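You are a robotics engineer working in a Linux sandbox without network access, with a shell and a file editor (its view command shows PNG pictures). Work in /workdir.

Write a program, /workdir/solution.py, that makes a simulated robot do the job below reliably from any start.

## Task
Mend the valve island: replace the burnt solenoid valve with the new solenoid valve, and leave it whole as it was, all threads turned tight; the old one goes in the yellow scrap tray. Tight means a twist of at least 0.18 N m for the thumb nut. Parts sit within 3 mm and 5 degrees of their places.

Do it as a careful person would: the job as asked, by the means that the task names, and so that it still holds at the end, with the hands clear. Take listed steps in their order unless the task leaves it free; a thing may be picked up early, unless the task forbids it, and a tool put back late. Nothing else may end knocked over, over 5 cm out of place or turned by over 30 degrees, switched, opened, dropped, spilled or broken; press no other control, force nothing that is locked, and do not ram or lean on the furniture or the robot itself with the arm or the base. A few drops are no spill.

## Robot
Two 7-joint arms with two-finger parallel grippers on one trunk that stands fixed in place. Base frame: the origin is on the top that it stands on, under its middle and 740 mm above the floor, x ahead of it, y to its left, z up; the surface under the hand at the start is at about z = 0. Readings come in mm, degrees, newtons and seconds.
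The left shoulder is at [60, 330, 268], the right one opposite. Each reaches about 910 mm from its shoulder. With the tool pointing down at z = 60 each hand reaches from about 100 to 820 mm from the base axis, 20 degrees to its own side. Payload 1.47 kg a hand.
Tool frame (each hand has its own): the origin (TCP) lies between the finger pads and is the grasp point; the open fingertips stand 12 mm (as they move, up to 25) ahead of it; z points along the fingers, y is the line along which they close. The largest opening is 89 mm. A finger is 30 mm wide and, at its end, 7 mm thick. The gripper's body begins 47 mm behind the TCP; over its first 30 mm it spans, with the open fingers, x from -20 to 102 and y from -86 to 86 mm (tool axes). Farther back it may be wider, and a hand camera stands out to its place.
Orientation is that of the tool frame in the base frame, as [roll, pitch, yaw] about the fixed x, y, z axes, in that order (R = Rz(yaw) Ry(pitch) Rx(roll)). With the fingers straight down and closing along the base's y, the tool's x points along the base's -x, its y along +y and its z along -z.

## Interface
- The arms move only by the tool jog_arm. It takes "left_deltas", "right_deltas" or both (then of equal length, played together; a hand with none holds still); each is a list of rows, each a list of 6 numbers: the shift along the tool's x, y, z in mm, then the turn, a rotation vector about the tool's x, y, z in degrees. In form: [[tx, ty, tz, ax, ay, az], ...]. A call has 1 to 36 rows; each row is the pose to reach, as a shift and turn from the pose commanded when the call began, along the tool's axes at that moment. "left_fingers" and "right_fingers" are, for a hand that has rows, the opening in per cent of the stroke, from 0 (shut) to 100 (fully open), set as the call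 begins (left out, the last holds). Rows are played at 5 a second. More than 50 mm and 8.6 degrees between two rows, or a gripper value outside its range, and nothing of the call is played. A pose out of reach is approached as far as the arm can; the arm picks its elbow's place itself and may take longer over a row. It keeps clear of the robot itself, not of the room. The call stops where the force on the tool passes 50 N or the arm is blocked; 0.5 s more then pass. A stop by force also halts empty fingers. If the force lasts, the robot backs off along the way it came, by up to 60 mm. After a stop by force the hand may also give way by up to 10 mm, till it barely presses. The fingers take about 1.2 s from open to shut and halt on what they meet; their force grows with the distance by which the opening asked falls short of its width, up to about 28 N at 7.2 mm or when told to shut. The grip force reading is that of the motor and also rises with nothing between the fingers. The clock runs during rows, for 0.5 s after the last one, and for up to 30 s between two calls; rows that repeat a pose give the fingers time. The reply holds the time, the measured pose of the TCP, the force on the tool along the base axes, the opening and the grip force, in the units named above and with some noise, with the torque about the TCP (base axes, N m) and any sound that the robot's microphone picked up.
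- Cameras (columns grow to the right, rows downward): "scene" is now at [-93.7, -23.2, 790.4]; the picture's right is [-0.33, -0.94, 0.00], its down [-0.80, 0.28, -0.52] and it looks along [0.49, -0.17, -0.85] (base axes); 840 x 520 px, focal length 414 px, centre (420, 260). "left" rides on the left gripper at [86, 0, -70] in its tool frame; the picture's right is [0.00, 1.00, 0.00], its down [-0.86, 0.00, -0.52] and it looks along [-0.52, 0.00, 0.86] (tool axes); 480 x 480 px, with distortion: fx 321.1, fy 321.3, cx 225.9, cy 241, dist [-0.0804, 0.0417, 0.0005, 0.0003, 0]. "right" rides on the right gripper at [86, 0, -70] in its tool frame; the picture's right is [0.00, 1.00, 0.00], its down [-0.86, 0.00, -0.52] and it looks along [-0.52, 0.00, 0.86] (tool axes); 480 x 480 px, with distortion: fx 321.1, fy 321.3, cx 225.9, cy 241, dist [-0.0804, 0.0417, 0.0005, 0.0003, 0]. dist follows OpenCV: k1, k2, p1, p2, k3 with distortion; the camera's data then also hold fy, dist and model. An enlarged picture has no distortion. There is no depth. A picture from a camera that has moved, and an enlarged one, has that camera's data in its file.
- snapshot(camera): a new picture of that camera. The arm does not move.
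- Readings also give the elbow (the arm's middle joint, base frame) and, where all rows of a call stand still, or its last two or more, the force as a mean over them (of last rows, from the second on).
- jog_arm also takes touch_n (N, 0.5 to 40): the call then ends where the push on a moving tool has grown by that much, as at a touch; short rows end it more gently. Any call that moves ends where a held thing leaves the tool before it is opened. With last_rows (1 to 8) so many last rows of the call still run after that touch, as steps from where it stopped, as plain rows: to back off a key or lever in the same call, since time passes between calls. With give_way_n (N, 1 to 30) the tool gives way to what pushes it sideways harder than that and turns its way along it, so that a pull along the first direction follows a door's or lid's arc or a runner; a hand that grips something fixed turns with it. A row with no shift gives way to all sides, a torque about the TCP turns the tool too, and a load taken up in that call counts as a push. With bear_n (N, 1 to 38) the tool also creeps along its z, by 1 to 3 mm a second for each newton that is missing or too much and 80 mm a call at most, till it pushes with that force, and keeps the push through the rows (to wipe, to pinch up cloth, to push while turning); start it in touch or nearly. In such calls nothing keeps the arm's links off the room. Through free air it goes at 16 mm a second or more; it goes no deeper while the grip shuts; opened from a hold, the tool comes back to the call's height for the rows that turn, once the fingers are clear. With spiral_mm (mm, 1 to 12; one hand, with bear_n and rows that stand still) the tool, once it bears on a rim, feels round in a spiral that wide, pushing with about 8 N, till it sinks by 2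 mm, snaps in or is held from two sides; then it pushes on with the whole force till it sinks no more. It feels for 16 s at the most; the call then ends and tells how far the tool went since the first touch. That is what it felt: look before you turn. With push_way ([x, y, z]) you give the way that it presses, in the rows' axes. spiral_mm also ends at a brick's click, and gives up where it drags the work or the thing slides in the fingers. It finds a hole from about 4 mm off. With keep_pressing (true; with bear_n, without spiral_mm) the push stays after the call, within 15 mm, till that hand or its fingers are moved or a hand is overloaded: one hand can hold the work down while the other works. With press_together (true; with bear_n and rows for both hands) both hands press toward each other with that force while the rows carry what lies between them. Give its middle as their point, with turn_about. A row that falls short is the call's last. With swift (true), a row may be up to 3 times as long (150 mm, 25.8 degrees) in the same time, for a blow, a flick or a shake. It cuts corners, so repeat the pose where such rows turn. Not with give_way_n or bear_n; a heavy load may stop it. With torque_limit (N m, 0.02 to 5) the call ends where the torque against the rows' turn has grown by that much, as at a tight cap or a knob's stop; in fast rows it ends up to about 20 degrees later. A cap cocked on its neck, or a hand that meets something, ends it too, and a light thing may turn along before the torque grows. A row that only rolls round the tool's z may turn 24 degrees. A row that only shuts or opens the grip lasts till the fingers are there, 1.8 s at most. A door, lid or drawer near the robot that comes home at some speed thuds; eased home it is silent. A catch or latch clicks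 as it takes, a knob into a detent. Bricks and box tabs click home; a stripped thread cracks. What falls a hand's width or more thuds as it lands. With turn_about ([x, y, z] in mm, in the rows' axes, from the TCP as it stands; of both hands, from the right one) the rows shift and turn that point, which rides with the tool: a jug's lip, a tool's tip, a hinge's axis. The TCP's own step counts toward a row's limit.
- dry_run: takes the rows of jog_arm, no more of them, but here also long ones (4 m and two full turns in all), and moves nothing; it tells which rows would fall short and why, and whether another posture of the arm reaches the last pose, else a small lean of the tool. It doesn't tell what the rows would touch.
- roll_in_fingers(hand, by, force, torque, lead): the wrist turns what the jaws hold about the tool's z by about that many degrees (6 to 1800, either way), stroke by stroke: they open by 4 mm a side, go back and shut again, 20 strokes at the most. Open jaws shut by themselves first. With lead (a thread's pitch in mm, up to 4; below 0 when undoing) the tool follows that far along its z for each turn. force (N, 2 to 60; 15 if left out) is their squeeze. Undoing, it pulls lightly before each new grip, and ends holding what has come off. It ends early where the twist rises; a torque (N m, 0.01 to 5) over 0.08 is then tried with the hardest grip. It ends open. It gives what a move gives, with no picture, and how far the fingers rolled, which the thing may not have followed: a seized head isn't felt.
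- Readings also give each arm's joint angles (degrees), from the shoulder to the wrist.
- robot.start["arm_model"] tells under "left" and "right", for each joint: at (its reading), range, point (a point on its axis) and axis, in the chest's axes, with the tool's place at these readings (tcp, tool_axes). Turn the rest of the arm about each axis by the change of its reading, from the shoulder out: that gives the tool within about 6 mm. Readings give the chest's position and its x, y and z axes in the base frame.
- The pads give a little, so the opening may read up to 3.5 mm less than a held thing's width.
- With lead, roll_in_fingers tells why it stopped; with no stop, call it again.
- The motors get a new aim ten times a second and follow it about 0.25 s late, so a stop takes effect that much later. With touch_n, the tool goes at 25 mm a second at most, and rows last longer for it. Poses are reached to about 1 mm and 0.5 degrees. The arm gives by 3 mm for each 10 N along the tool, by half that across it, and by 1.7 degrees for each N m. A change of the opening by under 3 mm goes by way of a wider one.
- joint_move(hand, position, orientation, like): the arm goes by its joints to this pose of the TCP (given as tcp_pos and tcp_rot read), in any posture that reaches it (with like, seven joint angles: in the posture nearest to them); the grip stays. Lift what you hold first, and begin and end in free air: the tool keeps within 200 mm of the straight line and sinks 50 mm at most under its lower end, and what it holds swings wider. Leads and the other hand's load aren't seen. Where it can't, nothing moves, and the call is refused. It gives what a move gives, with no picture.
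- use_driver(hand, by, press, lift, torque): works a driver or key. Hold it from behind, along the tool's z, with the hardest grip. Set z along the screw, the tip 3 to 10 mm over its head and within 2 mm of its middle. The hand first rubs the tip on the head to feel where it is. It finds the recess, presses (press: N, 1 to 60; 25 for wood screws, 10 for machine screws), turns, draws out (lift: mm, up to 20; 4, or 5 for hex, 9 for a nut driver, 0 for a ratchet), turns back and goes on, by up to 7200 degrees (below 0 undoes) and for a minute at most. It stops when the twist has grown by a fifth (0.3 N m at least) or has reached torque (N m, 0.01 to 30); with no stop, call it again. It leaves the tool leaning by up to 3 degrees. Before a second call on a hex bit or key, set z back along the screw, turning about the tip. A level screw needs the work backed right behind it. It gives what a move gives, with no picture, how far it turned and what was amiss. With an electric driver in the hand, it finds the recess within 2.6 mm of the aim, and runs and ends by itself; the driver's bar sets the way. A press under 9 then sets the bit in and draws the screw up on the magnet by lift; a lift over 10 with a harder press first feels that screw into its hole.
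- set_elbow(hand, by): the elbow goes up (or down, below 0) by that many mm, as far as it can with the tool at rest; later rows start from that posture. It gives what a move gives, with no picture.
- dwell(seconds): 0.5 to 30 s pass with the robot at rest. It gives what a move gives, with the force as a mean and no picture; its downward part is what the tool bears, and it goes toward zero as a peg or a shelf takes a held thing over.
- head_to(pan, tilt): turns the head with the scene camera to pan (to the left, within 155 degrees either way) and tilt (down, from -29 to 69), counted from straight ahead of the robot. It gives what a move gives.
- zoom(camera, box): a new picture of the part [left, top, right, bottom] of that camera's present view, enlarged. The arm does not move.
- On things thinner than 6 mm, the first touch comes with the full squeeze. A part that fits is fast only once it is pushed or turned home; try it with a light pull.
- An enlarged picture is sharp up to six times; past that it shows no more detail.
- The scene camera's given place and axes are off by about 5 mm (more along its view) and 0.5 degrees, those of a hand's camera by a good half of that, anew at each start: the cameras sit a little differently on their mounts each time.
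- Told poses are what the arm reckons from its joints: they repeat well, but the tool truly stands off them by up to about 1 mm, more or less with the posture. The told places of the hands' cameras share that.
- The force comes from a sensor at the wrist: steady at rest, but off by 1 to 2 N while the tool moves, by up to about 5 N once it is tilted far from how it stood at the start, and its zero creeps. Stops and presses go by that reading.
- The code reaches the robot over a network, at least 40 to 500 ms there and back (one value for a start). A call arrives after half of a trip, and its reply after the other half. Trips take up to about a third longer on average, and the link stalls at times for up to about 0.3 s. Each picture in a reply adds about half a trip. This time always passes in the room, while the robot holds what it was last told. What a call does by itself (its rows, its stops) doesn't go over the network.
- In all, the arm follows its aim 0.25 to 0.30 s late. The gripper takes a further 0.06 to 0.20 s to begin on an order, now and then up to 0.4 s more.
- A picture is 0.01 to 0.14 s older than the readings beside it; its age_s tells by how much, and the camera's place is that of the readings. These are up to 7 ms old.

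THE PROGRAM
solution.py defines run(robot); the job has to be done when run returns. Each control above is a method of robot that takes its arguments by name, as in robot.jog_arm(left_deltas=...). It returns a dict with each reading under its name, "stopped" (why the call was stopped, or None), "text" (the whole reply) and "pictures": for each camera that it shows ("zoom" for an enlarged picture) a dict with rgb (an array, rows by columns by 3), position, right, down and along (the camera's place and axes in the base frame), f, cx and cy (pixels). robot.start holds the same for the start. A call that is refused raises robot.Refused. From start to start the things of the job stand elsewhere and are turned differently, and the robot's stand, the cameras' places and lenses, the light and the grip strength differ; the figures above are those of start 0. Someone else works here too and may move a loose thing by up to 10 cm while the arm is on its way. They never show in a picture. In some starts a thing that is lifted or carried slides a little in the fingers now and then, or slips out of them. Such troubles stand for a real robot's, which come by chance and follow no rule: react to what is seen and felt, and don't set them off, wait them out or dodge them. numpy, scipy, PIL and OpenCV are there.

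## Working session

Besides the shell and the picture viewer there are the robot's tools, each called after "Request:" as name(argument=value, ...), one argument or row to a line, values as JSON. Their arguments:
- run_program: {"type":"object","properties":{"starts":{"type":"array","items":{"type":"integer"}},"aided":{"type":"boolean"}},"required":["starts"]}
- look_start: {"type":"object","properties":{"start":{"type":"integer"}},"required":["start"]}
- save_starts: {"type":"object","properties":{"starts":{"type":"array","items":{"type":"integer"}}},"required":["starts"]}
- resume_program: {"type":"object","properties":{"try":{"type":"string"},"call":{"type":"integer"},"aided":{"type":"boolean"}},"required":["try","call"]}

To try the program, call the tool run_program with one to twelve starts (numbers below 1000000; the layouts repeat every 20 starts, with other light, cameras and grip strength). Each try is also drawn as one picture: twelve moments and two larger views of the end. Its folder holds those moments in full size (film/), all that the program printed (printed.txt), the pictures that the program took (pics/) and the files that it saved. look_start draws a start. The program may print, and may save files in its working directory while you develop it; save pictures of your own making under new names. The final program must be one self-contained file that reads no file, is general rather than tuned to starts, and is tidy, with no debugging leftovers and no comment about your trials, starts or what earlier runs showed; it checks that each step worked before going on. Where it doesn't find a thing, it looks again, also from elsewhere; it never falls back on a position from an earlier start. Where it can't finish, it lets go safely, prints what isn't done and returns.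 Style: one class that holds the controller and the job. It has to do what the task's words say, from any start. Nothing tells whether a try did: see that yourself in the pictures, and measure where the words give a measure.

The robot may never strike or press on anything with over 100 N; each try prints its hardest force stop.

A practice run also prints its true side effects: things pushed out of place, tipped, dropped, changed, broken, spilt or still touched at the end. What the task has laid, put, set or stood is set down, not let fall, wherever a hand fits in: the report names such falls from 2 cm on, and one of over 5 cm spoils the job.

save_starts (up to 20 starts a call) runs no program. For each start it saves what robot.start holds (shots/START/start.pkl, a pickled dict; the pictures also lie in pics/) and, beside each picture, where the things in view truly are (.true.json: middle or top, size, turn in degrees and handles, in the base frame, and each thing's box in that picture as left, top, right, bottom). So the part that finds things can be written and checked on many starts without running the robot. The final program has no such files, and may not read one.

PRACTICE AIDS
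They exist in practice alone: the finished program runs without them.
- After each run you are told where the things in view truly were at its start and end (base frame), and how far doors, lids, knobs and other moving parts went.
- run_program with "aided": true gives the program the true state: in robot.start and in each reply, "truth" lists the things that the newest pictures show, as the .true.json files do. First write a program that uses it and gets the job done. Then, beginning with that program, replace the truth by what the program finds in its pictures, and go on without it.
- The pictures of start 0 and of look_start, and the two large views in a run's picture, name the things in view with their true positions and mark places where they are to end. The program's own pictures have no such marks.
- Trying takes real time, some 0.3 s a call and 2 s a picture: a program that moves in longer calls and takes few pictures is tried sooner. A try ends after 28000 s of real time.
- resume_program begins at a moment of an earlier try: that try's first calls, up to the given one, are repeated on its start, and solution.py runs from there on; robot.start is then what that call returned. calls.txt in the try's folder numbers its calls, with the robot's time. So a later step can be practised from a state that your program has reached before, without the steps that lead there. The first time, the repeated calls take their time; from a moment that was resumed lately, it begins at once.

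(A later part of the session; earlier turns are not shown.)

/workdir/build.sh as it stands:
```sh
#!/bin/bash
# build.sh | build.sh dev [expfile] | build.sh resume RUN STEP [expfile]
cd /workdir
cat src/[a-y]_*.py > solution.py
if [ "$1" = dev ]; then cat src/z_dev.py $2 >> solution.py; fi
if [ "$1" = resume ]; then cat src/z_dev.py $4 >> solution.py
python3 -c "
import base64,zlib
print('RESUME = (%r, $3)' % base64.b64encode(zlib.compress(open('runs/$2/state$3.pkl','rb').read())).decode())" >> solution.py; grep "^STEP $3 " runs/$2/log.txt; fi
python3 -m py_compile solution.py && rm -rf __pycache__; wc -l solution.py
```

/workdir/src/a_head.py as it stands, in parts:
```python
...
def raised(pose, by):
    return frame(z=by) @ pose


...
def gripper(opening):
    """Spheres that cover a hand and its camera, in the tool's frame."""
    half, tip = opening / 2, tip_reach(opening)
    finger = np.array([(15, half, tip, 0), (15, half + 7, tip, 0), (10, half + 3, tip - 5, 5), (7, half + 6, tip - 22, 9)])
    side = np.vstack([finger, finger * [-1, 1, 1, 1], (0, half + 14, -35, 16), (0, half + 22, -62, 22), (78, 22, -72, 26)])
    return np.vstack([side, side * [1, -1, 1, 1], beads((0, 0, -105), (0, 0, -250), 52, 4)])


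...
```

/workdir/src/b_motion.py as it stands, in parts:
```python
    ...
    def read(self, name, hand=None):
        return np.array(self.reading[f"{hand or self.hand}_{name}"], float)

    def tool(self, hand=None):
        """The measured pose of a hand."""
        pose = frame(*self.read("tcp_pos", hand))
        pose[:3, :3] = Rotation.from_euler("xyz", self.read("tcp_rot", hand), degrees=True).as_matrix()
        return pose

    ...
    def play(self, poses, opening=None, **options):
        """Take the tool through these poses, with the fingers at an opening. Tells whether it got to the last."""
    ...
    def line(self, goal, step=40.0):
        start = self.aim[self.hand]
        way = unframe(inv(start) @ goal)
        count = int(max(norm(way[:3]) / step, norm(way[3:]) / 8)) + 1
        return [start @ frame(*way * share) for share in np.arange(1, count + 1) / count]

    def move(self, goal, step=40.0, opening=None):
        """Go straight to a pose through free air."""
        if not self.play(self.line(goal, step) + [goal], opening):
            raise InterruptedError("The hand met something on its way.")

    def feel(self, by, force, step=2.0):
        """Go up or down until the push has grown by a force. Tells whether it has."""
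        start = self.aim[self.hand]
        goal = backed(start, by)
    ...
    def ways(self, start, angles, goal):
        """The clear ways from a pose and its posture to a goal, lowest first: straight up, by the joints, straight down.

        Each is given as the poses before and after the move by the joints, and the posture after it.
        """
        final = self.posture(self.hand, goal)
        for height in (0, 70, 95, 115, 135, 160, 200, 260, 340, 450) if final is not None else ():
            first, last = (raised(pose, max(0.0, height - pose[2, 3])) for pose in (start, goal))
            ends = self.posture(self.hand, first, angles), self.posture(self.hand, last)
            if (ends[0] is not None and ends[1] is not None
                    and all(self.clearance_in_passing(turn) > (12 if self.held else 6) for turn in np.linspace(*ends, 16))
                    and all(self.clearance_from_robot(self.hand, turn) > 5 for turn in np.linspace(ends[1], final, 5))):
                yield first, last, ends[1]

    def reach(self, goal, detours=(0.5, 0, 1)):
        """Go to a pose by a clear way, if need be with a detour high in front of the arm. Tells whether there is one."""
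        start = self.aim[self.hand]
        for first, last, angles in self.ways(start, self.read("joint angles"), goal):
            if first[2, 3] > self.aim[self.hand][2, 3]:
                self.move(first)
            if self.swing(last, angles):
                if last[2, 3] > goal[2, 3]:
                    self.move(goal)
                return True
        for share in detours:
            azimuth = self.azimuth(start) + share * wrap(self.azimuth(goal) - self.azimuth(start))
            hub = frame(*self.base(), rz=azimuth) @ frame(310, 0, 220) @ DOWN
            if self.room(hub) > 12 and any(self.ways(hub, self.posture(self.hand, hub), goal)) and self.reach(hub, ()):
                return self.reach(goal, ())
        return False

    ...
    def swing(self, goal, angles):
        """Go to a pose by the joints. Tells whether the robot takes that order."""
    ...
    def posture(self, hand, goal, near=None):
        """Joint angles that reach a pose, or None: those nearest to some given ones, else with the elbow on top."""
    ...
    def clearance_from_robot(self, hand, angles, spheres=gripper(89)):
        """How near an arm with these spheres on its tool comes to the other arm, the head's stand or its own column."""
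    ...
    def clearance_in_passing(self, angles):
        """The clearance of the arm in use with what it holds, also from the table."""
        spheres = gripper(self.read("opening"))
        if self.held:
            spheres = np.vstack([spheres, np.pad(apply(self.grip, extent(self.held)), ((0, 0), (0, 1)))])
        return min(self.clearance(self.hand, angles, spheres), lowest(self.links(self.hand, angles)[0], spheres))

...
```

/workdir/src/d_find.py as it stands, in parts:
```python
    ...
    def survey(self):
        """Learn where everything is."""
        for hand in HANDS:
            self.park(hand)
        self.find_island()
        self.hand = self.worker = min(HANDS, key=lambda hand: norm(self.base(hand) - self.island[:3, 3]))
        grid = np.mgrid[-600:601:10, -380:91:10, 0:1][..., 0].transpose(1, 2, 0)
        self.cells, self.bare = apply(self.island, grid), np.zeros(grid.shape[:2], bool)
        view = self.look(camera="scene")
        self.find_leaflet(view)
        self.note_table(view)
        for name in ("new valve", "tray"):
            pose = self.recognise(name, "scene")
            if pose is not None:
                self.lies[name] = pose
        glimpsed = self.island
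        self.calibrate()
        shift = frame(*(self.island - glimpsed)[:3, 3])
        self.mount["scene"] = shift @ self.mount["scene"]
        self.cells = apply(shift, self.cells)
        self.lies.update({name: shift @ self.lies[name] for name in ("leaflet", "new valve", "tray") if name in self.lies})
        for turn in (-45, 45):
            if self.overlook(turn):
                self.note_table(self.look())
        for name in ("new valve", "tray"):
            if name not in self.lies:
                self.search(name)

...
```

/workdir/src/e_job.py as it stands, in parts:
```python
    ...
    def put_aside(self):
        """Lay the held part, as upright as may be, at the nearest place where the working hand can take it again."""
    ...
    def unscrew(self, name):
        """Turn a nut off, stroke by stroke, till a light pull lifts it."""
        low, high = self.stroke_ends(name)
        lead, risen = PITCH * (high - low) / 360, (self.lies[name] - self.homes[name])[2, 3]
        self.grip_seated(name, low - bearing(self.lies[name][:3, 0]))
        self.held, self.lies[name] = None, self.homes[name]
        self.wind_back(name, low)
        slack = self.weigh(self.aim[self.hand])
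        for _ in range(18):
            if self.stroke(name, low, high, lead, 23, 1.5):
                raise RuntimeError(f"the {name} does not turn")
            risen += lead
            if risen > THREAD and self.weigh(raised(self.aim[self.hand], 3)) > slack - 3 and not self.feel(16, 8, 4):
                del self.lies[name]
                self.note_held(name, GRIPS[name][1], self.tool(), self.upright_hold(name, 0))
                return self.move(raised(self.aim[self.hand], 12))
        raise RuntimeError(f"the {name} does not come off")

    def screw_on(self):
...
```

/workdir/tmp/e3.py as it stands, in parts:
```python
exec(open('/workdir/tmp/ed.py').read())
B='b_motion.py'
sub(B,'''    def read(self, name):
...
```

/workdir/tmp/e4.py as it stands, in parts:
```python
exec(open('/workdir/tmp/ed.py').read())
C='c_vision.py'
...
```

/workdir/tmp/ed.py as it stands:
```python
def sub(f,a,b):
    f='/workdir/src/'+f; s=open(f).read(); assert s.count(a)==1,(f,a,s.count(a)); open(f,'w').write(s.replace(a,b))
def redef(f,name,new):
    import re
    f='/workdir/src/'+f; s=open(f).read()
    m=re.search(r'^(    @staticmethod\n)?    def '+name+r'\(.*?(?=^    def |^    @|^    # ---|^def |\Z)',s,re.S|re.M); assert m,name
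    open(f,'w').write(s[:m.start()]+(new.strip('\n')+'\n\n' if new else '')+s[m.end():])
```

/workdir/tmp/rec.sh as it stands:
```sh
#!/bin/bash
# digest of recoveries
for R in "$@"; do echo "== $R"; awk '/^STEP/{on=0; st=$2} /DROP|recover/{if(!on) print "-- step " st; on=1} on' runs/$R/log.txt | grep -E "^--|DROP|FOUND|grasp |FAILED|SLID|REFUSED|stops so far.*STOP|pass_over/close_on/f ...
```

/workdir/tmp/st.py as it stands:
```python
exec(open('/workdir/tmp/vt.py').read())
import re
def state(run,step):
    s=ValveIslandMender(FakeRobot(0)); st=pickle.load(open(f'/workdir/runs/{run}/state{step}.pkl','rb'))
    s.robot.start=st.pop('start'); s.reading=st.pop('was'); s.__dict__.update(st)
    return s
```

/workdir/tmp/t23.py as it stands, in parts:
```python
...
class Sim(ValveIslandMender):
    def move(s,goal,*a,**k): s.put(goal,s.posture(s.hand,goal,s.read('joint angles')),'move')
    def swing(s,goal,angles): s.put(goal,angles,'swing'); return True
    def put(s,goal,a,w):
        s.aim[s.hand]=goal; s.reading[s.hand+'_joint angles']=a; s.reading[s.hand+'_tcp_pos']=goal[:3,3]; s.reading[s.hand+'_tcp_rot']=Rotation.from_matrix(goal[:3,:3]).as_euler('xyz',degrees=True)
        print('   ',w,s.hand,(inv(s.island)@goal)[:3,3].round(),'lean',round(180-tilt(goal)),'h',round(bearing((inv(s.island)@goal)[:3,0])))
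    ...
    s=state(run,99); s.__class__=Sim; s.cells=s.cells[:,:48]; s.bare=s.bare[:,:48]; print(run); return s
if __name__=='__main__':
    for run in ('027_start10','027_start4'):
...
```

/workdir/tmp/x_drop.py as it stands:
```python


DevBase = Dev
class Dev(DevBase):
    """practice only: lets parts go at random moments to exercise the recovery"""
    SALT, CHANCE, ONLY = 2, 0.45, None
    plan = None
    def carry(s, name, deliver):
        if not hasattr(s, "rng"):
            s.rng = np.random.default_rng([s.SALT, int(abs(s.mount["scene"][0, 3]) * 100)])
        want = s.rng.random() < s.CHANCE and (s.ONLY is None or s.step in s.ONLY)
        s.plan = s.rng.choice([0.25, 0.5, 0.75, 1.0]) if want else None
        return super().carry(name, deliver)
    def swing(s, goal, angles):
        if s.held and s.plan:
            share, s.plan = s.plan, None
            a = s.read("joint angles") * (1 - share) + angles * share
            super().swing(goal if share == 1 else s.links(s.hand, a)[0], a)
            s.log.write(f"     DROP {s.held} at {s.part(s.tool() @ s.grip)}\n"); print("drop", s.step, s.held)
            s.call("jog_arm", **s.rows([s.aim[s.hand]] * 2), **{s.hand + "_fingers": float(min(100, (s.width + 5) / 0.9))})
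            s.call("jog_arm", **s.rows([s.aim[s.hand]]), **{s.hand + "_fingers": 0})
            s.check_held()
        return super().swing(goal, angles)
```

```bash
cd /workdir && grep -rh -i "dry_run\|fall short" runs/021_start9/log.txt runs/023_start9/log.txt runs/021_start9/printed.txt runs/015_start9/printed.txt 2>/dev/null | cut -c1-400 | head -12; cat tmp/tab.py; python3 tmp/tab.py | head -24
```

```text
right hand would fall short: row 2, 3 (row 2: the arm would meet the other arm; short by 64.0 mm and 3.0 degrees; no clear posture reaches the last pose from here; it does with the tool turned by [14.0, 6.0, 0.0] degrees about the base axes)
right hand would fall short: row 2, 3 (row 2: the arm would meet the other arm; short by 11.0 mm and 1.0 degrees; another posture of the arm reaches the last pose)
right hand would fall short: row 2, 3 (row 2: the arm would meet the other arm; short by 113.0 mm and 50.0 degrees; no clear posture reaches the last pose from here; it does with the tool turned by [5.0, 14.0, 0.0] degrees about the base axes)
import json,glob,os,pickle,numpy as np
for s in range(20):
    if not os.path.exists(f'shots/{s}/start.pkl'): continue
    th={}
    for c in ('scene','left','right'):
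        for t in json.load(open(f'shots/{s}/pics/000_{c}.true.json'))['things']:
            th[(t['name'],tuple(t.get('centre',t.get('top'))))]=t
    d=pickle.load(open(f'shots/{s}/start.pkl','rb'))
    print('==',s,'L',d['left_tcp_pos'],'R',d['right_tcp_pos'],d['head pan, tilt'],d['chest position'])
    bar=[t for t in th.values() if t['name']=='clamp bar'][0]
    a=np.radians(bar['yaw']);R=np.array([[np.cos(a),np.sin(a)],[-np.sin(a),np.cos(a)]])
    out=[]
    for t in th.values():
        if t['name'] in('solenoid valve','yellow scrap tray','thumb nut'):continue
        c=np.array(t.get('centre',t.get('top')))
        l=R@(c[:2]-bar['centre'][:2])
        out.append(f"{t['name'][:9]} {c.astype(int).tolist()} y{t['yaw']:.0f} loc{l.round().astype(int).tolist()}"+(f" sz{t['size']}" if t['name'] in ('clamp bar',) else ''))
    print('   '+' | '.join(sorted(out)), len([t for t in th.values() if t['name']=='solenoid valve']))
== 0 L [318.8, 34.3, 379.5] R [417.8, -385.6, 326.5] [-19.4, 58.4] [-0.2, 0.0, 268.0]
   burnt sol [341, -157, 50] y-45 loc[32, 12] | clamp bar [310, -143, 69] y-45 loc[0, 0] sz[248.0, 16.0, 22.0] | contact b [330, -122, 78] y-45 loc[-1, 29] | leaflet [485, 79, 133] y-44 loc[-33, 281] | new solen [271, 51, 25] y-10 loc[-165, 110] | scrap tra [537, -340, 15] y-45 loc[300, 21] | valve hol [134, 64, 8] y-45 loc[-271, 22] 4
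== 1 L [462.5, 19.5, 293.7] R [387.5, -503.9, 342.3] [-19.2, 56.9] [-0.0, 0.4, 268.0]
   burnt sol [376, -192, 50] y-45 loc[32, 12] | clamp bar [345, -178, 69] y-45 loc[0, 0] sz[248.0, 16.0, 22.0] | contact b [366, -158, 78] y-45 loc[1, 29] | leaflet [488, 59, 133] y-40 loc[-66, 269] | new solen [267, 17, 25] y-132 loc[-193, 83] | scrap tra [573, -375, 15] y-45 loc[301, 22] | valve hol [170, 28, 8] y-45 loc[-269, 22] 4
== 2 L [388.3, 50.6, 324.8] R [388.9, -331.1, 357.5] [-12.5, 58.2] [0.1, -0.1, 267.9]
   burnt sol [305, -122, 50] y-45 loc[32, 12] | clamp bar [274, -108, 69] y-45 loc[0, 0] sz[248.0, 16.0, 22.0] | contact b [295, -87, 78] y-45 loc[0, 30] | leaflet [490, 61, 133] y-43 loc[33, 272] | new solen [259, 80, 25] y-108 loc[-144, 122] | scrap tra [502, -304, 15] y-45 loc[300, 23] | valve hol [99, 99, 8] y-45 loc[-270, 23] 4
== 3 L [462.1, 25.7, 307.9] R [449.8, -471.0, 278.8] [-20.3, 56.0] [0.1, -0.0, 267.9]
   burnt sol [376, -122, 50] y-45 loc[32, 12] | clamp bar [345, -108, 69] y-45 loc[0, 0] sz[248.0, 16.0, 22.0] | contact b [366, -87, 78] y-45 loc[0, 30] | leaflet [593, 10, 133] y-43 loc[92, 259] | new solen [266, -138, 25] y-43 loc[-35, -77] | scrap tra [573, -304, 15] y-45 loc[300, 23] | valve hol [170, 99, 8] y-45 loc[-270, 23] 4
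== 4 L [390.8, -25.5, 365.7] R [369.6, -323.8, 312.0] [-11.3, 58.1] [0.0, -0.0, 268.0]
   burnt sol [376, -192, 50] y-45 loc[32, 12] | clamp bar [345, -178, 69] y-45 loc[0, 0] sz[248.0, 16.0, 22.0] | contact b [366, -158, 78] y-45 loc[1, 29] | leaflet [498, 44, 133] y-46 loc[-49, 265] | new solen [221, 115, 25] y-151 loc[-295, 120] | scrap tra [573, -375, 15] y-45 loc[301, 22] | valve hol [170, 28, 8] y-45 loc[-269, 22] 4
== 6 L [386.9, 59.7, 309.6] R [386.9, -308.6, 354.6] [-7.3, 58.0] [0.2, -0.1, 268.2]
   burnt sol [376, -122, 50] y-45 loc[32, 12] | clamp bar [345, -108, 69] y-45 loc[0, 0] sz[248.0, 16.0, 22.0] | contact b [366, -87, 78] y-45 loc[0, 30] | leaflet [533, 40, 133] y-46 loc[28, 238] | new solen [267, -149, 25] y14 loc[-26, -84] | scrap tra [573, -304, 15] y-45 loc[300, 23] | valve hol [170, 99, 8] y-45 loc[-270, 23] 4
== 7 L [387.5, -57.6, 293.5] R [441.3, -454.0, 326.5] [-30.3, 50.0] [0.1, 0.0, 268.0]
   burnt sol [380, -252, 50] y-90 loc[32, 12] | clamp bar [368, -220, 69] y-90 loc[0, 0] sz[248.0, 16.0, 22.0] | contact b [397, -220, 78] y-90 loc[0, 29] | leaflet [629, -117, 133] y-98 loc[-103, 261] | new solen [277, -83, 25] y-32 loc[-137, -91] | scrap tra [390, -520, 15] y-90 loc[300, 22] | valve hol [390, 50, 8] y-90 loc[-270, 22] 4
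== 8 L [456.3, 77.1, 375.0] R [363.3, -327.7, 351.9] [-3.2, 60.1] [-0.0, 0.0, 268.0]
   burnt sol [305, -122, 50] y-45 loc[32, 12] | clamp bar [274, -108, 69] y-45 loc[0, 0] sz[248.0, 16.0, 22.0] | contact b [295, -87, 78] y-45 loc[0, 30] | leaflet [523, 9, 133] y-49 loc[93, 259] | new solen [222, 107, 25] y153 loc[-189, 115] | scrap tra [502, -304, 15] y-45 loc[300, 23] 4
== 9 L [526.9, 87.5, 352.6] R [477.8, -463.8, 285.1] [-6.8, 65.3] [-0.1, -0.0, 267.9]
   burnt sol [305, -122, 50] y-45 loc[32, 12] | clamp bar [274, -108, 69] y-45 loc[0, 0] sz[248.0, 16.0, 22.0] | contact b [295, -87, 78] y-45 loc[0, 30] | leaflet [468, 69, 133] y-41 loc[12, 262] | new solen [35, 177, 25] y70 loc[-371, 33] | scrap tra [502, -304, 15] y-45 loc[300, 23] 4
== 10 L [462.0, 24.9, 278.1] R [465.6, -445.5, 293.9] [-18.0, 61.1] [0.1, -0.0, 268.0]
   burnt sol [305, -122, 50] y-45 loc[32, 12] | clamp bar [274, -108, 69] y-45 loc[0, 0] sz[248.0, 16.0, 22.0] | contact b [295, -87, 78] y-45 loc[0, 30] | leaflet [469, 59, 133] y-39 loc[20, 256] | new solen [143, -84, 25] y-6 loc[-110, -76] | scrap tra [502, -304, 15] y-45 loc[300, 23] 4
== 11 L [388.3, 50.6, 316.2] R [408.5, -327.6, 305.0] [-5.4, 59.9] [0.1, 0.0, 267.9]
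   burnt sol [305, -122, 50] y-45 loc[32, 12] | clamp bar [274, -108, 69] y-45 loc[0, 0] sz[248.0, 16.0, 22.0] | contact b [295, -87, 78] y-45 loc[0, 30] | leaflet [492, 54, 133] y-43 loc[40, 269] | new solen [212, 98, 25] y29 loc[-190, 102] | scrap tra [502, -304, 15] y-45 loc[300, 23] | valve hol [99, 99, 8] y-45 loc[-270, 23] 4
== 12 L [372.6, 382.7, 300.8] R [390.5, 30.0, 300.9] [1.1, 65.6] [-0.1, 0.1, 267.8]
   burnt sol [303, 119, 50] y-135 loc[32, 12] | clamp bar [317, 150, 69] y-135 loc[0, 0] sz[248.0, 16.0, 22.0] | contact b [337, 130, 78] y-135 loc[0, 28] | leaflet [564, 69, 133] y-123 loc[-117, 232] | new solen [420, 329, 25] y-49 loc[-199, -54] | scrap tra [120, -78, 15] y-135 loc[301, 22] | valve hol [523, 325, 8] y-135 loc[-269, 22] 4
```

```bash
cd /workdir && cat > tmp/e1.py <<'EOF'
exec(open('/workdir/tmp/ed.py').read())
redef('b_motion.py','move','''
    def move(self, goal, step=40.0, opening=None):
        """Go straight to a pose through free air. Tells whether the arm reaches it."""
        there = self.play(self.line(goal, step) + [goal], opening)
        if self.reading["stopped"]:
            raise InterruptedError("The hand met something on its way.")
        return there
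''')
sub('b_motion.py','''            if first[2, 3] > self.aim[self.hand][2, 3]:
                self.move(first)
            if self.swing(last, angles):
                if last[2, 3] > goal[2, 3]:
                    self.move(goal)
                return True
''','''            if (first[2, 3] <= self.aim[self.hand][2, 3] or self.move(first)) and self.swing(last, angles):
                return last[2, 3] <= goal[2, 3] or self.move(goal)
''')
sub('e_job.py','''                return self.move(raised(self.aim[self.hand], 12))
''','''                self.move(raised(self.aim[self.hand], 12))
                return
''')
EOF
python3 tmp/e1.py && ./build.sh dev
```

```text
1539 solution.py
```

Request:
run_program(
  starts=[9,12,33,10],
  aided=true,
)

```text
start 9: the program ran to its end; ended at 339 s after 181 calls; force stops 0; side effects: none; picture: runs/028_start9/film.png
truly, at the start (base frame, mm): clamp bar middle [274.0, -108.0, 69.0], turned -45.0 degrees; solenoid valve middle [238.0, -54.0, 50.0], turned -45.0 degrees; solenoid valve middle [260.0, -76.0, 50.0], turned -45.0 degrees; solenoid valve middle [283.0, -99.0, 50.0], turned -45.0 degrees; new solenoid valve middle [35.0, 177.0, 25.0], turned 70.0 degrees; solenoid valve middle [328.0, -144.0, 50.0], turned -45.0 degrees; thumb nut middle [195.0, -28.0, 72.0], turned -45.0 degrees; thumb nut middle [354.0, -187.0, 72.0], turned -45.0 degrees; contact bridge middle [295.0, -87.0, 78.0], turned -45.0 degrees; burnt solenoid valve middle [305.0, -122.0, 50.0], turned -45.0 degrees; yellow scrap tray top [502.0, -304.0, 4.0], turned -45.0 degrees; leaflet middle [468.0, 69.0, 133.0], turned -41.0 degrees; scrap tray middle [502.0, -304.0, 15.0], turned -45.0 degrees
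truly, at the end (base frame, mm): clamp bar middle [296.0, -298.0, 11.0], turned -45.0 degrees; solenoid valve middle [238.0, -54.0, 50.0], turned -45.0 degrees; solenoid valve middle [260.0, -76.0, 50.0], turned -45.0 degrees; solenoid valve middle [283.0, -99.0, 50.0], turned -45.0 degrees; new solenoid valve middle [35.0, 177.0, 25.0], turned 70.0 degrees; thumb nut middle [147.0, 34.0, 8.0], turned -110.0 degrees; contact bridge middle [182.0, -129.0, 14.0], turned -45.0 degrees; valve holder middle [99.0, 99.0, 8.0], turned -45.0 degrees; leaflet middle [468.0, 69.0, 133.0], turned -41.0 degrees
Stopped: there is no room for the new valve. Not done: plug the new valve in; lay the clamp bar on; tighten the nut at A; tighten the nut at E; plug the contact bridge on.
there is no room for the new valve

start 12: the program ran to its end; ended at 578 s after 280 calls; force stops 0; side effects: none; picture: runs/028_start12/film.png
truly, at the start (base frame, mm): clamp bar middle [317.0, 150.0, 69.0], turned -135.0 degrees; solenoid valve middle [370.0, 187.0, 50.0], turned -135.0 degrees; solenoid valve middle [348.0, 164.0, 50.0], turned -135.0 degrees; solenoid valve middle [325.0, 142.0, 50.0], turned -135.0 degrees; new solenoid valve middle [420.0, 329.0, 25.0], turned -49.0 degrees; solenoid valve middle [280.0, 96.0, 50.0], turned -135.0 degrees; thumb nut middle [396.0, 229.0, 72.0], turned -135.0 degrees; thumb nut middle [238.0, 71.0, 72.0], turned -135.0 degrees; contact bridge middle [337.0, 130.0, 78.0], turned -135.0 degrees; burnt solenoid valve middle [303.0, 119.0, 50.0], turned -135.0 degrees; yellow scrap tray top [120.0, -78.0, 4.0], turned -135.0 degrees; leaflet middle [564.0, 69.0, 133.0], turned -123.0 degrees; valve holder middle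 [523.0, 325.0, 8.0], turned -135.0 degrees; scrap tray middle [120.0, -78.0, 15.0], turned -135.0 degrees
truly, at the end (base frame, mm): clamp bar middle [317.0, 150.0, 69.0], turned -135.0 degrees; solenoid valve middle [370.0, 187.0, 50.0], turned -135.0 degrees; solenoid valve middle [348.0, 164.0, 50.0], turned -135.0 degrees; solenoid valve middle [325.0, 142.0, 50.0], turned -135.0 degrees; new solenoid valve middle [303.0, 119.0, 50.0], turned -135.0 degrees; solenoid valve middle [280.0, 96.0, 50.0], turned -135.0 degrees; thumb nut middle [396.0, 229.0, 72.0], turned -121.0 degrees; thumb nut middle [238.0, 71.0, 72.0], turned -144.0 degrees; contact bridge middle [337.0, 130.0, 78.0], turned -135.0 degrees; burnt solenoid valve middle [120.0, -78.0, 29.0], turned 45.0 degrees; yellow scrap tray top [120.0, -78.0, 4.0], turned -135.0 degrees; leaflet middle [564.0, 69.0, 133.0], turned -123.0 degrees; valve holder middle [523.0, 325.0, 8.0], turned -135.0 degrees; scrap tray middle [120.0, -78.0, 15.0], turned -135.0 degrees

start 33: the program ran to its end; ended at 602 s after 282 calls; force stops 0; side effects: none; picture: runs/028_start33/film.png
truly, at the start (base frame, mm): clamp bar middle [345.0, -178.0, 69.0], turned -45.0 degrees; solenoid valve middle [308.0, -125.0, 50.0], turned -45.0 degrees; solenoid valve middle [331.0, -147.0, 50.0], turned -45.0 degrees; solenoid valve middle [354.0, -170.0, 50.0], turned -45.0 degrees; new solenoid valve middle [245.0, -219.0, 25.0], turned 150.0 degrees; solenoid valve middle [399.0, -215.0, 50.0], turned -45.0 degrees; thumb nut middle [266.0, -99.0, 72.0], turned -45.0 degrees; thumb nut middle [424.0, -257.0, 72.0], turned -45.0 degrees; contact bridge middle [366.0, -158.0, 78.0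], turned -45.0 degrees; burnt solenoid valve middle [376.0, -192.0, 50.0], turned -45.0 degrees; yellow scrap tray top [573.0, -375.0, 4.0], turned -45.0 degrees; leaflet middle [463.0, 75.0, 133.0], turned -49.0 degrees; valve holder middle [170.0, 28.0, 8.0], turned -45.0 degrees; scrap tray middle [573.0, -375.0, 15.0], turned -45.0 degrees
truly, at the end (base frame, mm): clamp bar middle [345.0, -178.0, 69.0], turned -45.0 degrees; solenoid valve middle [308.0, -125.0, 50.0], turned -45.0 degrees; solenoid valve middle [331.0, -147.0, 50.0], turned -45.0 degrees; solenoid valve middle [354.0, -170.0, 50.0], turned -45.0 degrees; new solenoid valve middle [376.0, -192.0, 50.0], turned -45.0 degrees; solenoid valve middle [399.0, -215.0, 50.0], turned -45.0 degrees; thumb nut middle [266.0, -99.0, 72.0], turned -49.0 degrees; thumb nut middle [424.0, -257.0, 72.0], turned 29.0 degrees; contact bridge middle [366.0, -158.0, 78.0], turned -45.0 degrees; burnt solenoid valve middle [573.0, -374.0, 29.0], turned 135.0 degrees; yellow scrap tray top [573.0, -375.0, 4.0], turned -45.0 degrees; leaflet middle [463.0, 75.0, 133.0], turned -49.0 degrees; valve holder middle [170.0, 28.0, 8.0], turned -45.0 degrees; scrap tray middle [573.0, -375.0, 15.0], turned -45.0 degrees

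start 10: the program ran to its end; ended at 667 s after 294 calls; force stops 0; side effects: none; picture: runs/028_start10/film.png
truly, at the start (base frame, mm): clamp bar middle [274.0, -108.0, 69.0], turned -45.0 degrees; solenoid valve middle [238.0, -54.0, 50.0], turned -45.0 degrees; solenoid valve middle [260.0, -76.0, 50.0], turned -45.0 degrees; solenoid valve middle [283.0, -99.0, 50.0], turned -45.0 degrees; new solenoid valve middle [143.0, -84.0, 25.0], turned -6.0 degrees; solenoid valve middle [328.0, -144.0, 50.0], turned -45.0 degrees; thumb nut middle [195.0, -28.0, 72.0], turned -45.0 degrees; thumb nut middle [354.0, -187.0, 72.0], turned -45.0 degrees; contact bridge middle [295.0, -87.0, 78.0], turned -45.0 degrees; burnt solenoid valve middle [305.0, -122.0, 50.0], turned -45.0 degrees; yellow scrap tray top [502.0, -304.0, 4.0], turned -45.0 degrees; leaflet middle [469.0, 59.0, 133.0], turned -39.0 degrees; scrap tray middle [502.0, -304.0, 15.0], turned -45.0 degrees
truly, at the end (base frame, mm): clamp bar middle [274.0, -107.0, 69.0], turned -45.0 degrees; solenoid valve middle [238.0, -54.0, 50.0], turned -45.0 degrees; solenoid valve middle [260.0, -76.0, 50.0], turned -45.0 degrees; solenoid valve middle [283.0, -99.0, 50.0], turned -45.0 degrees; new solenoid valve middle [306.0, -122.0, 50.0], turned -45.0 degrees; solenoid valve middle [328.0, -144.0, 50.0], turned -45.0 degrees; thumb nut middle [195.0, -28.0, 72.0], turned -53.0 degrees; thumb nut middle [354.0, -187.0, 72.0], turned -63.0 degrees; contact bridge middle [295.0, -87.0, 79.0], turned -45.0 degrees; burnt solenoid valve middle [502.0, -304.0, 29.0], turned 135.0 degrees; yellow scrap tray top [502.0, -304.0, 4.0], turned -45.0 degrees; leaflet middle [469.0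, 59.0, 133.0], turned -39.0 degrees; valve holder middle [99.0, 99.0, 8.0], turned -45.0 degrees; scrap tray middle [502.0, -304.0, 15.0], turned -45.0 degrees
The nut at A slipped out of the fingers.
```

```bash
cd /workdir && awk '/^STEP 7/{on=1} on' runs/028_start9/log.txt | cut -c1-230 | head -60
```

```text
STEP 7 after call 146
#147 t292 pick/approach/reach/swing r  [211.9 -77.6 219.4] h48.6 t0.1 F[ 0.1 -0.4 -0.9] Tz-0.01 op67.8 
#148 t295 pick/approach/reach/swing r  [-361.7   35.2   85.8] h-154.9 t29.9 F[ 0.2 -0.6  0. ] Tz-0.06 op67.8 
     grasp new valve right hold[ -0.  -12.8  31.4] z[ 0.    0.5  -0.87] y[ 1. -0.  0.] w20 gap22 fit False
#149 pick/look right [124, 182, 333, 392]
     flat new valve 0.87 d[ 0.4 -1.4  0.   0.   0.  -0.5] at [-371.    30.9    0. ] x[-0.42  0.91  0.  ] z[0. 0. 1.] err[-0.5 -0.7 -0.4] truetilt0
#150 t296 pick/close_on/move r {'fingers': 47.33} [-359.4   36.5   85.9] h-155.2 t30.0 F[ 0.4  0.1 -0.3] Tz-0.01 op41.9 
#151 t299 pick/close_on/feel r {'touch_n': 6} [-359.3   35.8   31.7] h-155.3 t30.0 F[ 0.2 -0.5 -0.4] Tz-0.05 op41.9 
#152 t300 pick/close_on/fingers r {'fingers': 0} [-359.2   35.7   31.7] h-155.3 t30.0 F[ 0.1 -0.2 -0.3] Tz-0.03 op19.8 
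#153 pick/close_on/note_held/look right [99, 180, 362, 442]
     pose new valve 0.80 d[ 0.   0.1 -0.1  0.2 -0.  -0. ] at [-370.9   30.4   -0.1] x[-0.42  0.91  0.  ] z[0. 0. 1.] err[-1.1 -0.4 -0.5] truetilt0
#154 t301 pick/move r  [-358.8   35.9   57. ] h-155.3 t30.0 F[ 0.8 -0.4 -1.4] Tz-0.06 op19.8 held[-1. -0. -0.] tilt0 
#155 t306 rearrange/put_aside/set_down/reach/move r  [-359.1   36.7  161.6] h-155.3 t30.0 F[ 0.7  0.3 -1. ] Tz-0.01 op19.8 held[ 0.  0. -1.] tilt0 right hand out of reach, approached as far as the arm can: row 4 (row 4: the arm wo
#156 t306 rearrange/put_aside/set_down/reach/move r  [-359.3   36.5  161.1] h-155.3 t30.0 F[ 0.4 -0.1 -1.1] Tz-0.03 op19.8 held[-0.  0. -0.] tilt0 right hand out of reach, approached as far as the arm can: row 1 (row 1: the arm wo
#157 t307 rearrange/put_aside/set_down/reach/move r  [-359.3   36.5  161.2] h-155.3 t30.0 F[ 0.4 -0.2 -1. ] Tz-0.03 op19.8 held[-0.  0. -0.] tilt0 right hand out of reach, approached as far as the arm can: row 1 (row 1: the arm wo
#158 t308 rearrange/put_aside/set_down/reach/move r  [-359.3   36.5  161.2] h-155.3 t30.0 F[ 0.3 -0.3 -1.1] Tz-0.04 op19.8 held[-0.  0. -0.] tilt0 right hand out of reach, approached as far as the arm can: row 1 (row 1: the arm wo
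#159 t309 rearrange/put_aside/set_down/reach/move r  [-359.3   36.5  161.2] h-155.3 t30.0 F[ 0.4 -0.2 -1.1] Tz-0.03 op19.8 held[-0.  0. -0.] tilt0 right hand out of reach, approached as far as the arm can: row 1 (row 1: the arm wo
#160 t310 rearrange/put_aside/set_down/reach/move r  [-359.3   36.5  161.2] h-155.3 t30.0 F[ 0.6 -0.3 -1. ] Tz-0.04 op19.8 held[-0.  0. -0.] tilt0 right hand out of reach, approached as far as the arm can: row 1 (row 1: the arm wo
#161 t311 rearrange/put_aside/set_down/reach/move r  [-359.3   36.5  161.2] h-155.3 t30.0 F[ 0.6 -0.2 -0.7] Tz-0.04 op19.8 held[-0.  0. -0.] tilt0 right hand out of reach, approached as far as the arm can: row 1 (row 1: the arm wo
#162 t312 rearrange/put_aside/set_down/reach/move r  [-359.3   36.5  161.2] h-155.3 t30.0 F[ 0.7 -0.3 -1.1] Tz-0.04 op19.8 held[-0.  0. -0.] tilt0 right hand out of reach, approached as far as the arm can: row 1 (row 1: the arm wo
#163 t313 rearrange/put_aside/set_down/reach/move r  [-359.3   36.5  161.2] h-155.3 t30.0 F[ 0.6 -0.4 -1. ] Tz-0.04 op19.8 held[-0.  0. -0.] tilt0 right hand out of reach, approached as far as the arm can: row 1 (row 1: the arm wo
#164 t314 rearrange/put_aside/set_down/reach/move r  [-359.3   36.5  161.2] h-155.3 t30.0 F[ 0.8 -0.4 -1.1] Tz-0.06 op19.8 held[-0.  0. -0.] tilt0 right hand out of reach, approached as far as the arm can: row 1 (row 1: the arm wo
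#165 t315 rearrange/put_aside/set_down/reach/move r  [-359.3   36.5  161.2] h-155.3 t30.0 F[ 0.4 -0.4 -1.1] Tz-0.04 op19.8 held[-0.  0. -0.] tilt0 right hand out of reach, approached as far as the arm can: row 1 (row 1: the arm wo
#166 t316 rearrange/put_aside/set_down/reach/move r  [-359.3   36.5  161.2] h-155.3 t30.0 F[ 0.6 -0.4 -0.9] Tz-0.05 op19.8 held[-0.  0. -0.] tilt0 right hand out of reach, approached as far as the arm can: row 1 (row 1: the arm wo
FAILED RuntimeError('there is no room for the new valve') go:1513 <lambda>:1396 carry:1226 rearrange:1198 put_aside:1160
     cpu 3.0
#167 t320 let_go/put_aside/set_down/reach/move r  [-359.3   36.5  161.2] h-155.3 t30.0 F[ 0.6 -0.3 -1.1] Tz-0.03 op19.8 held[-0.  0. -0.] tilt0 right hand out of reach, approached as far as the arm can: row 1 (row 1: the arm would
#168 t321 let_go/put_aside/set_down/reach/move r  [-359.3   36.5  161.2] h-155.3 t30.0 F[ 0.6 -0.4 -1. ] Tz-0.05 op19.8 held[-0.  0. -0.] tilt0 right hand out of reach, approached as far as the arm can: row 1 (row 1: the arm would
#169 t322 let_go/put_aside/set_down/reach/move r  [-359.3   36.5  161.2] h-155.3 t30.0 F[ 0.5 -0.2 -1.2] Tz-0.04 op19.8 held[-0.  0. -0.] tilt0 right hand out of reach, approached as far as the arm can: row 1 (row 1: the arm would
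#170 t323 let_go/put_aside/set_down/reach/move r  [-359.3   36.5  161.2] h-155.3 t30.0 F[ 0.5 -0.5 -1.2] Tz-0.05 op19.8 held[-0.  0. -0.] tilt0 right hand out of reach, approached as far as the arm can: row 1 (row 1: the arm would
#171 t324 let_go/put_aside/set_down/reach/move r  [-359.3   36.5  161.2] h-155.3 t30.0 F[ 0.6 -0.4 -1.3] Tz-0.06 op19.8 held[-0.  0. -0.] tilt0 right hand out of reach, approached as far as the arm can: row 1 (row 1: the arm would
#172 t325 let_go/put_aside/set_down/reach/move r  [-359.3   36.5  161.2] h-155.3 t30.0 F[ 0.4 -0.4 -1.2] Tz-0.04 op19.8 held[-0.  0. -0.] tilt0 right hand out of reach, approached as far as the arm can: row 1 (row 1: the arm would
#173 t326 let_go/put_aside/set_down/reach/move r  [-359.3   36.5  161.2] h-155.3 t30.0 F[ 0.3 -0.6 -1.1] Tz-0.06 op19.8 held[-0.  0. -0.] tilt0 right hand out of reach, approached as far as the arm can: row 1 (row 1: the arm would
#174 t327 let_go/put_aside/set_down/reach/move r  [-359.3   36.5  161.2] h-155.3 t30.0 F[ 0.4 -0.5 -1.2] Tz-0.05 op19.8 held[-0.  0. -0.] tilt0 right hand out of reach, approached as far as the arm can: row 1 (row 1: the arm would
#175 t328 let_go/put_aside/set_down/reach/move r  [-359.3   36.5  161.2] h-155.3 t30.0 F[ 0.4 -0.5 -1.3] Tz-0.05 op19.8 held[-0.  0. -0.] tilt0 right hand out of reach, approached as far as the arm can: row 1 (row 1: the arm would
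#176 t329 let_go/put_aside/set_down/reach/move r  [-359.3   36.5  161.2] h-155.3 t30.0 F[ 0.4 -0.6 -1.2] Tz-0.07 op19.8 held[-0.  0. -0.] tilt0 right hand out of reach, approached as far as the arm can: row 1 (row 1: the arm would
#177 t330 let_go/put_aside/set_down/reach/move r  [-359.3   36.5  161.2] h-155.3 t30.0 F[ 0.2 -0.6 -1.2] Tz-0.06 op19.8 held[-0.  0. -0.] tilt0 right hand out of reach, approached as far as the arm can: row 1 (row 1: the arm would
#178 t330 let_go/put_aside/set_down/reach/move r  [-359.3   36.5  161.2] h-155.3 t30.0 F[ 0.2 -0.8 -1.2] Tz-0.07 op19.8 held[-0.  0. -0.] tilt0 right hand out of reach, approached as far as the arm can: row 1 (row 1: the arm would
#179 t337 let_go/feel r {'touch_n': 4} [-359.2   36.6   31.8] h-155.3 t30.0 F[ 1.1 -0.1 -0.3] Tz-0.04 op19.8 STOP29 force 
#180 t338 let_go/fingers r {'fingers': 31.56} [-359.2   36.6   31.8] h-155.3 t30.0 F[ 0.5 -0.5 -0.7] Tz-0.06 op28.2 
#181 t339 let_go r  [-358.6   35.7  160.4] h-155.3 t30.0 F[ 0.6  0.  -0.2] Tz-0.03 op28.2 right hand out of reach, approached as far as the arm can: row 4 (row 4: the arm would meet the other arm; short by 22.0 mm and 0.0 degrees)
```

```bash
cd /workdir && tmp/rec.sh 028_start10; grep -n "mgrid" tmp/src_v1/*.py | cut -c1-200
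```

```text
== 028_start10
-- step 9
 ident3 nut at A 0.94 err[-1.1 0.6 -0.5] truetilt0
 FOUND nut at A [-194.7 8.6 0. ] z[0. 0. 1.]
 grasp nut at A right hold[0. 0. 28.] z[0. -0. -1.] w25 gap22 fit True
tmp/src_v1/d_find.py:167:        grid = np.mgrid[-600:601:10, -380:301:10, 0:1][..., 0].transpose(1, 2, 0)
```

```bash
cd /workdir && ./build.sh dev >/dev/null; cat tmp/vt.py | head -30; cat > tmp/t24.py <<'EOF'
exec(open('/workdir/tmp/t23.py').read().split("if __name__")[0])
s=state('028_start9',99); s.__class__=Sim
a=s.read('joint angles'); print(a, s.read('joint angles','left'), s.held)
T=s.tool()
for dz in (-100,-80,-60,-40,-20,0,20,40,80):
    p=raised(T,dz); an=s.posture(s.hand,p,a)
    print(round(p[2,3]), round(s.clearance_from_robot(s.hand,an),1), round(s.clearance_from_robot(s.hand,an,gripper(20)),1), round(s.clearance_in_passing(an),1))
s.put(raised(T,-104),s.posture(s.hand,raised(T,-104),a),'reset')
t=time.time(); s.put_aside(); print(time.time()-t)
EOF
python3 tmp/t24.py
```

```text
import sys,pickle,time,glob,json,os
exec(''.join(open('/workdir/src/'+f).read() for f in sorted(os.listdir('/workdir/src')) if f[0] in 'abcdefg'))
np.set_printoptions(precision=2,suppress=True,linewidth=200)
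class FakeRobot:
    Refused=KeyError
    def __init__(s,n): s.start=pickle.load(open(f'/workdir/shots/{n}/start.pkl','rb'))
v=ValveIslandMender(FakeRobot(0))
def load(path,mount=None):
    p=pickle.load(open(path,'rb'))
    if p['rgb'].ndim<3: p['rgb']=cv2.imdecode(p['rgb'],1)
    if p.get('tool') is None:
        v.note_camera('scene',p)
        if p.get('mount') is not None and p['mount'][2,3]>300: v.mount['scene']=p['mount']
        w=v.make_view(p,'scene'); w['rgb']=p['rgb']; return w,p
    T=p['tool']; v.tool=lambda h=None:T; v.hand='right'; v.reading['right_opening']=p['opening']
    v.mount['right']=p['mount'] if mount is None else mount
    w=v.make_view(p,'right'); w['rgb']=p['rgb']; w['tool']=T; return w,p
def draw(w,shape,pose,txt='',im=None,tol=.64):
    im=w['rgb'][:,:,::-1].copy() if im is None else im
    if pose is not None:
        e=v.edges(w,shape,pose,tol/.64*1.2); px=v.project(w,apply(inv(w['camera'])@pose,e['places']))
        for q,c,m in zip(px,e['clear'],e['miss']): cv2.circle(im,(int(q[0]*16),int(q[1]*16)),20,(0,255,0) if c>.5 and abs(m)<tol else (255,0,255),-1,cv2.LINE_AA,4)
    cv2.putText(im,txt,(5,20),0,.6,(0,0,255),2); return im
def sheet(ims,cols,sc=1,out='/workdir/tmp/a.png'):
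    h=max(i.shape[0] for i in ims); w=max(i.shape[1] for i in ims)
    ims=[cv2.copyMakeBorder(i,0,h-i.shape[0],0,w-i.shape[1],0) for i in ims]
    while len(ims)%cols: ims.append(ims[0]*0)
    m=np.vstack([np.hstack(ims[i:i+cols]) for i in range(0,len(ims),cols)])
    cv2.imwrite(out,cv2.resize(m,None,fx=sc,fy=sc,interpolation=cv2.INTER_AREA))
def truth(n):
[  76.6    7.8    4.9  123.3   39.2   49.4 -104.4] [   8.7  -14.2   12.3   65.7    3.8  128.1 -157. ] new valve
61 36.6 36.6 29.5
81 19.1 19.1 19.1
101 2.7 2.7 2.7
121 -11.8 -11.8 -11.8
141 -22.9 -22.9 -22.9
161 -28.4 -28.4 -28.4
181 -26.7 -26.7 -26.7
201 -18.2 -18.2 -18.2
241 -26.8 -4.6 -4.6
    reset right [-359.   36.   57.] lean 30 h -155
    move right [-359.   36.  340.] lean 30 h -155
    swing right [ 58.  -3. 220.] lean 0 h 80
    swing right [ 221. -212.   72.] lean 30 h 90
    move right [ 221. -212.   72.] lean 30 h 90
    move right [ 221. -212.   54.] lean 30 h 90
    move right [ 221. -212.   37.] lean 30 h 90
    move right [ 221. -212.   92.] lean 30 h 90
3.38291335105896
```

```bash
cd /workdir && cat > tmp/e1.py <<'EOF'
exec(open('/workdir/tmp/ed.py').read())
sub('b_motion.py','''                    and all(self.clearance_from_robot(self.hand, turn) > 5 for turn in np.linspace(ends[1], final, 5))):''',
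'''                    and all(self.clearance_from_robot(self.hand, turn) > 0
                            for turn in np.linspace(ends, (angles, final), 6, endpoint=False).reshape(-1, 7))):''')
sub('d_find.py','-380:91:10','-380:161:10')
EOF
python3 tmp/e1.py; python3 tmp/t24.py | tail -12
```

```text
161 -28.4 -28.4 -28.4
181 -26.7 -26.7 -26.7
201 -18.2 -18.2 -18.2
241 -26.8 -4.6 -4.6
    reset right [-359.   36.   57.] lean 30 h -155
    swing right [ 58.  -3. 220.] lean 0 h 80
    swing right [ 221. -212.   72.] lean 30 h 90
    move right [ 221. -212.   72.] lean 30 h 90
    move right [ 221. -212.   54.] lean 30 h 90
    move right [ 221. -212.   37.] lean 30 h 90
    move right [ 221. -212.   92.] lean 30 h 90
3.3158233165740967
```

```bash
cd /workdir && ./build.sh dev tmp/x_drop.py
```

```text
1563 solution.py
```

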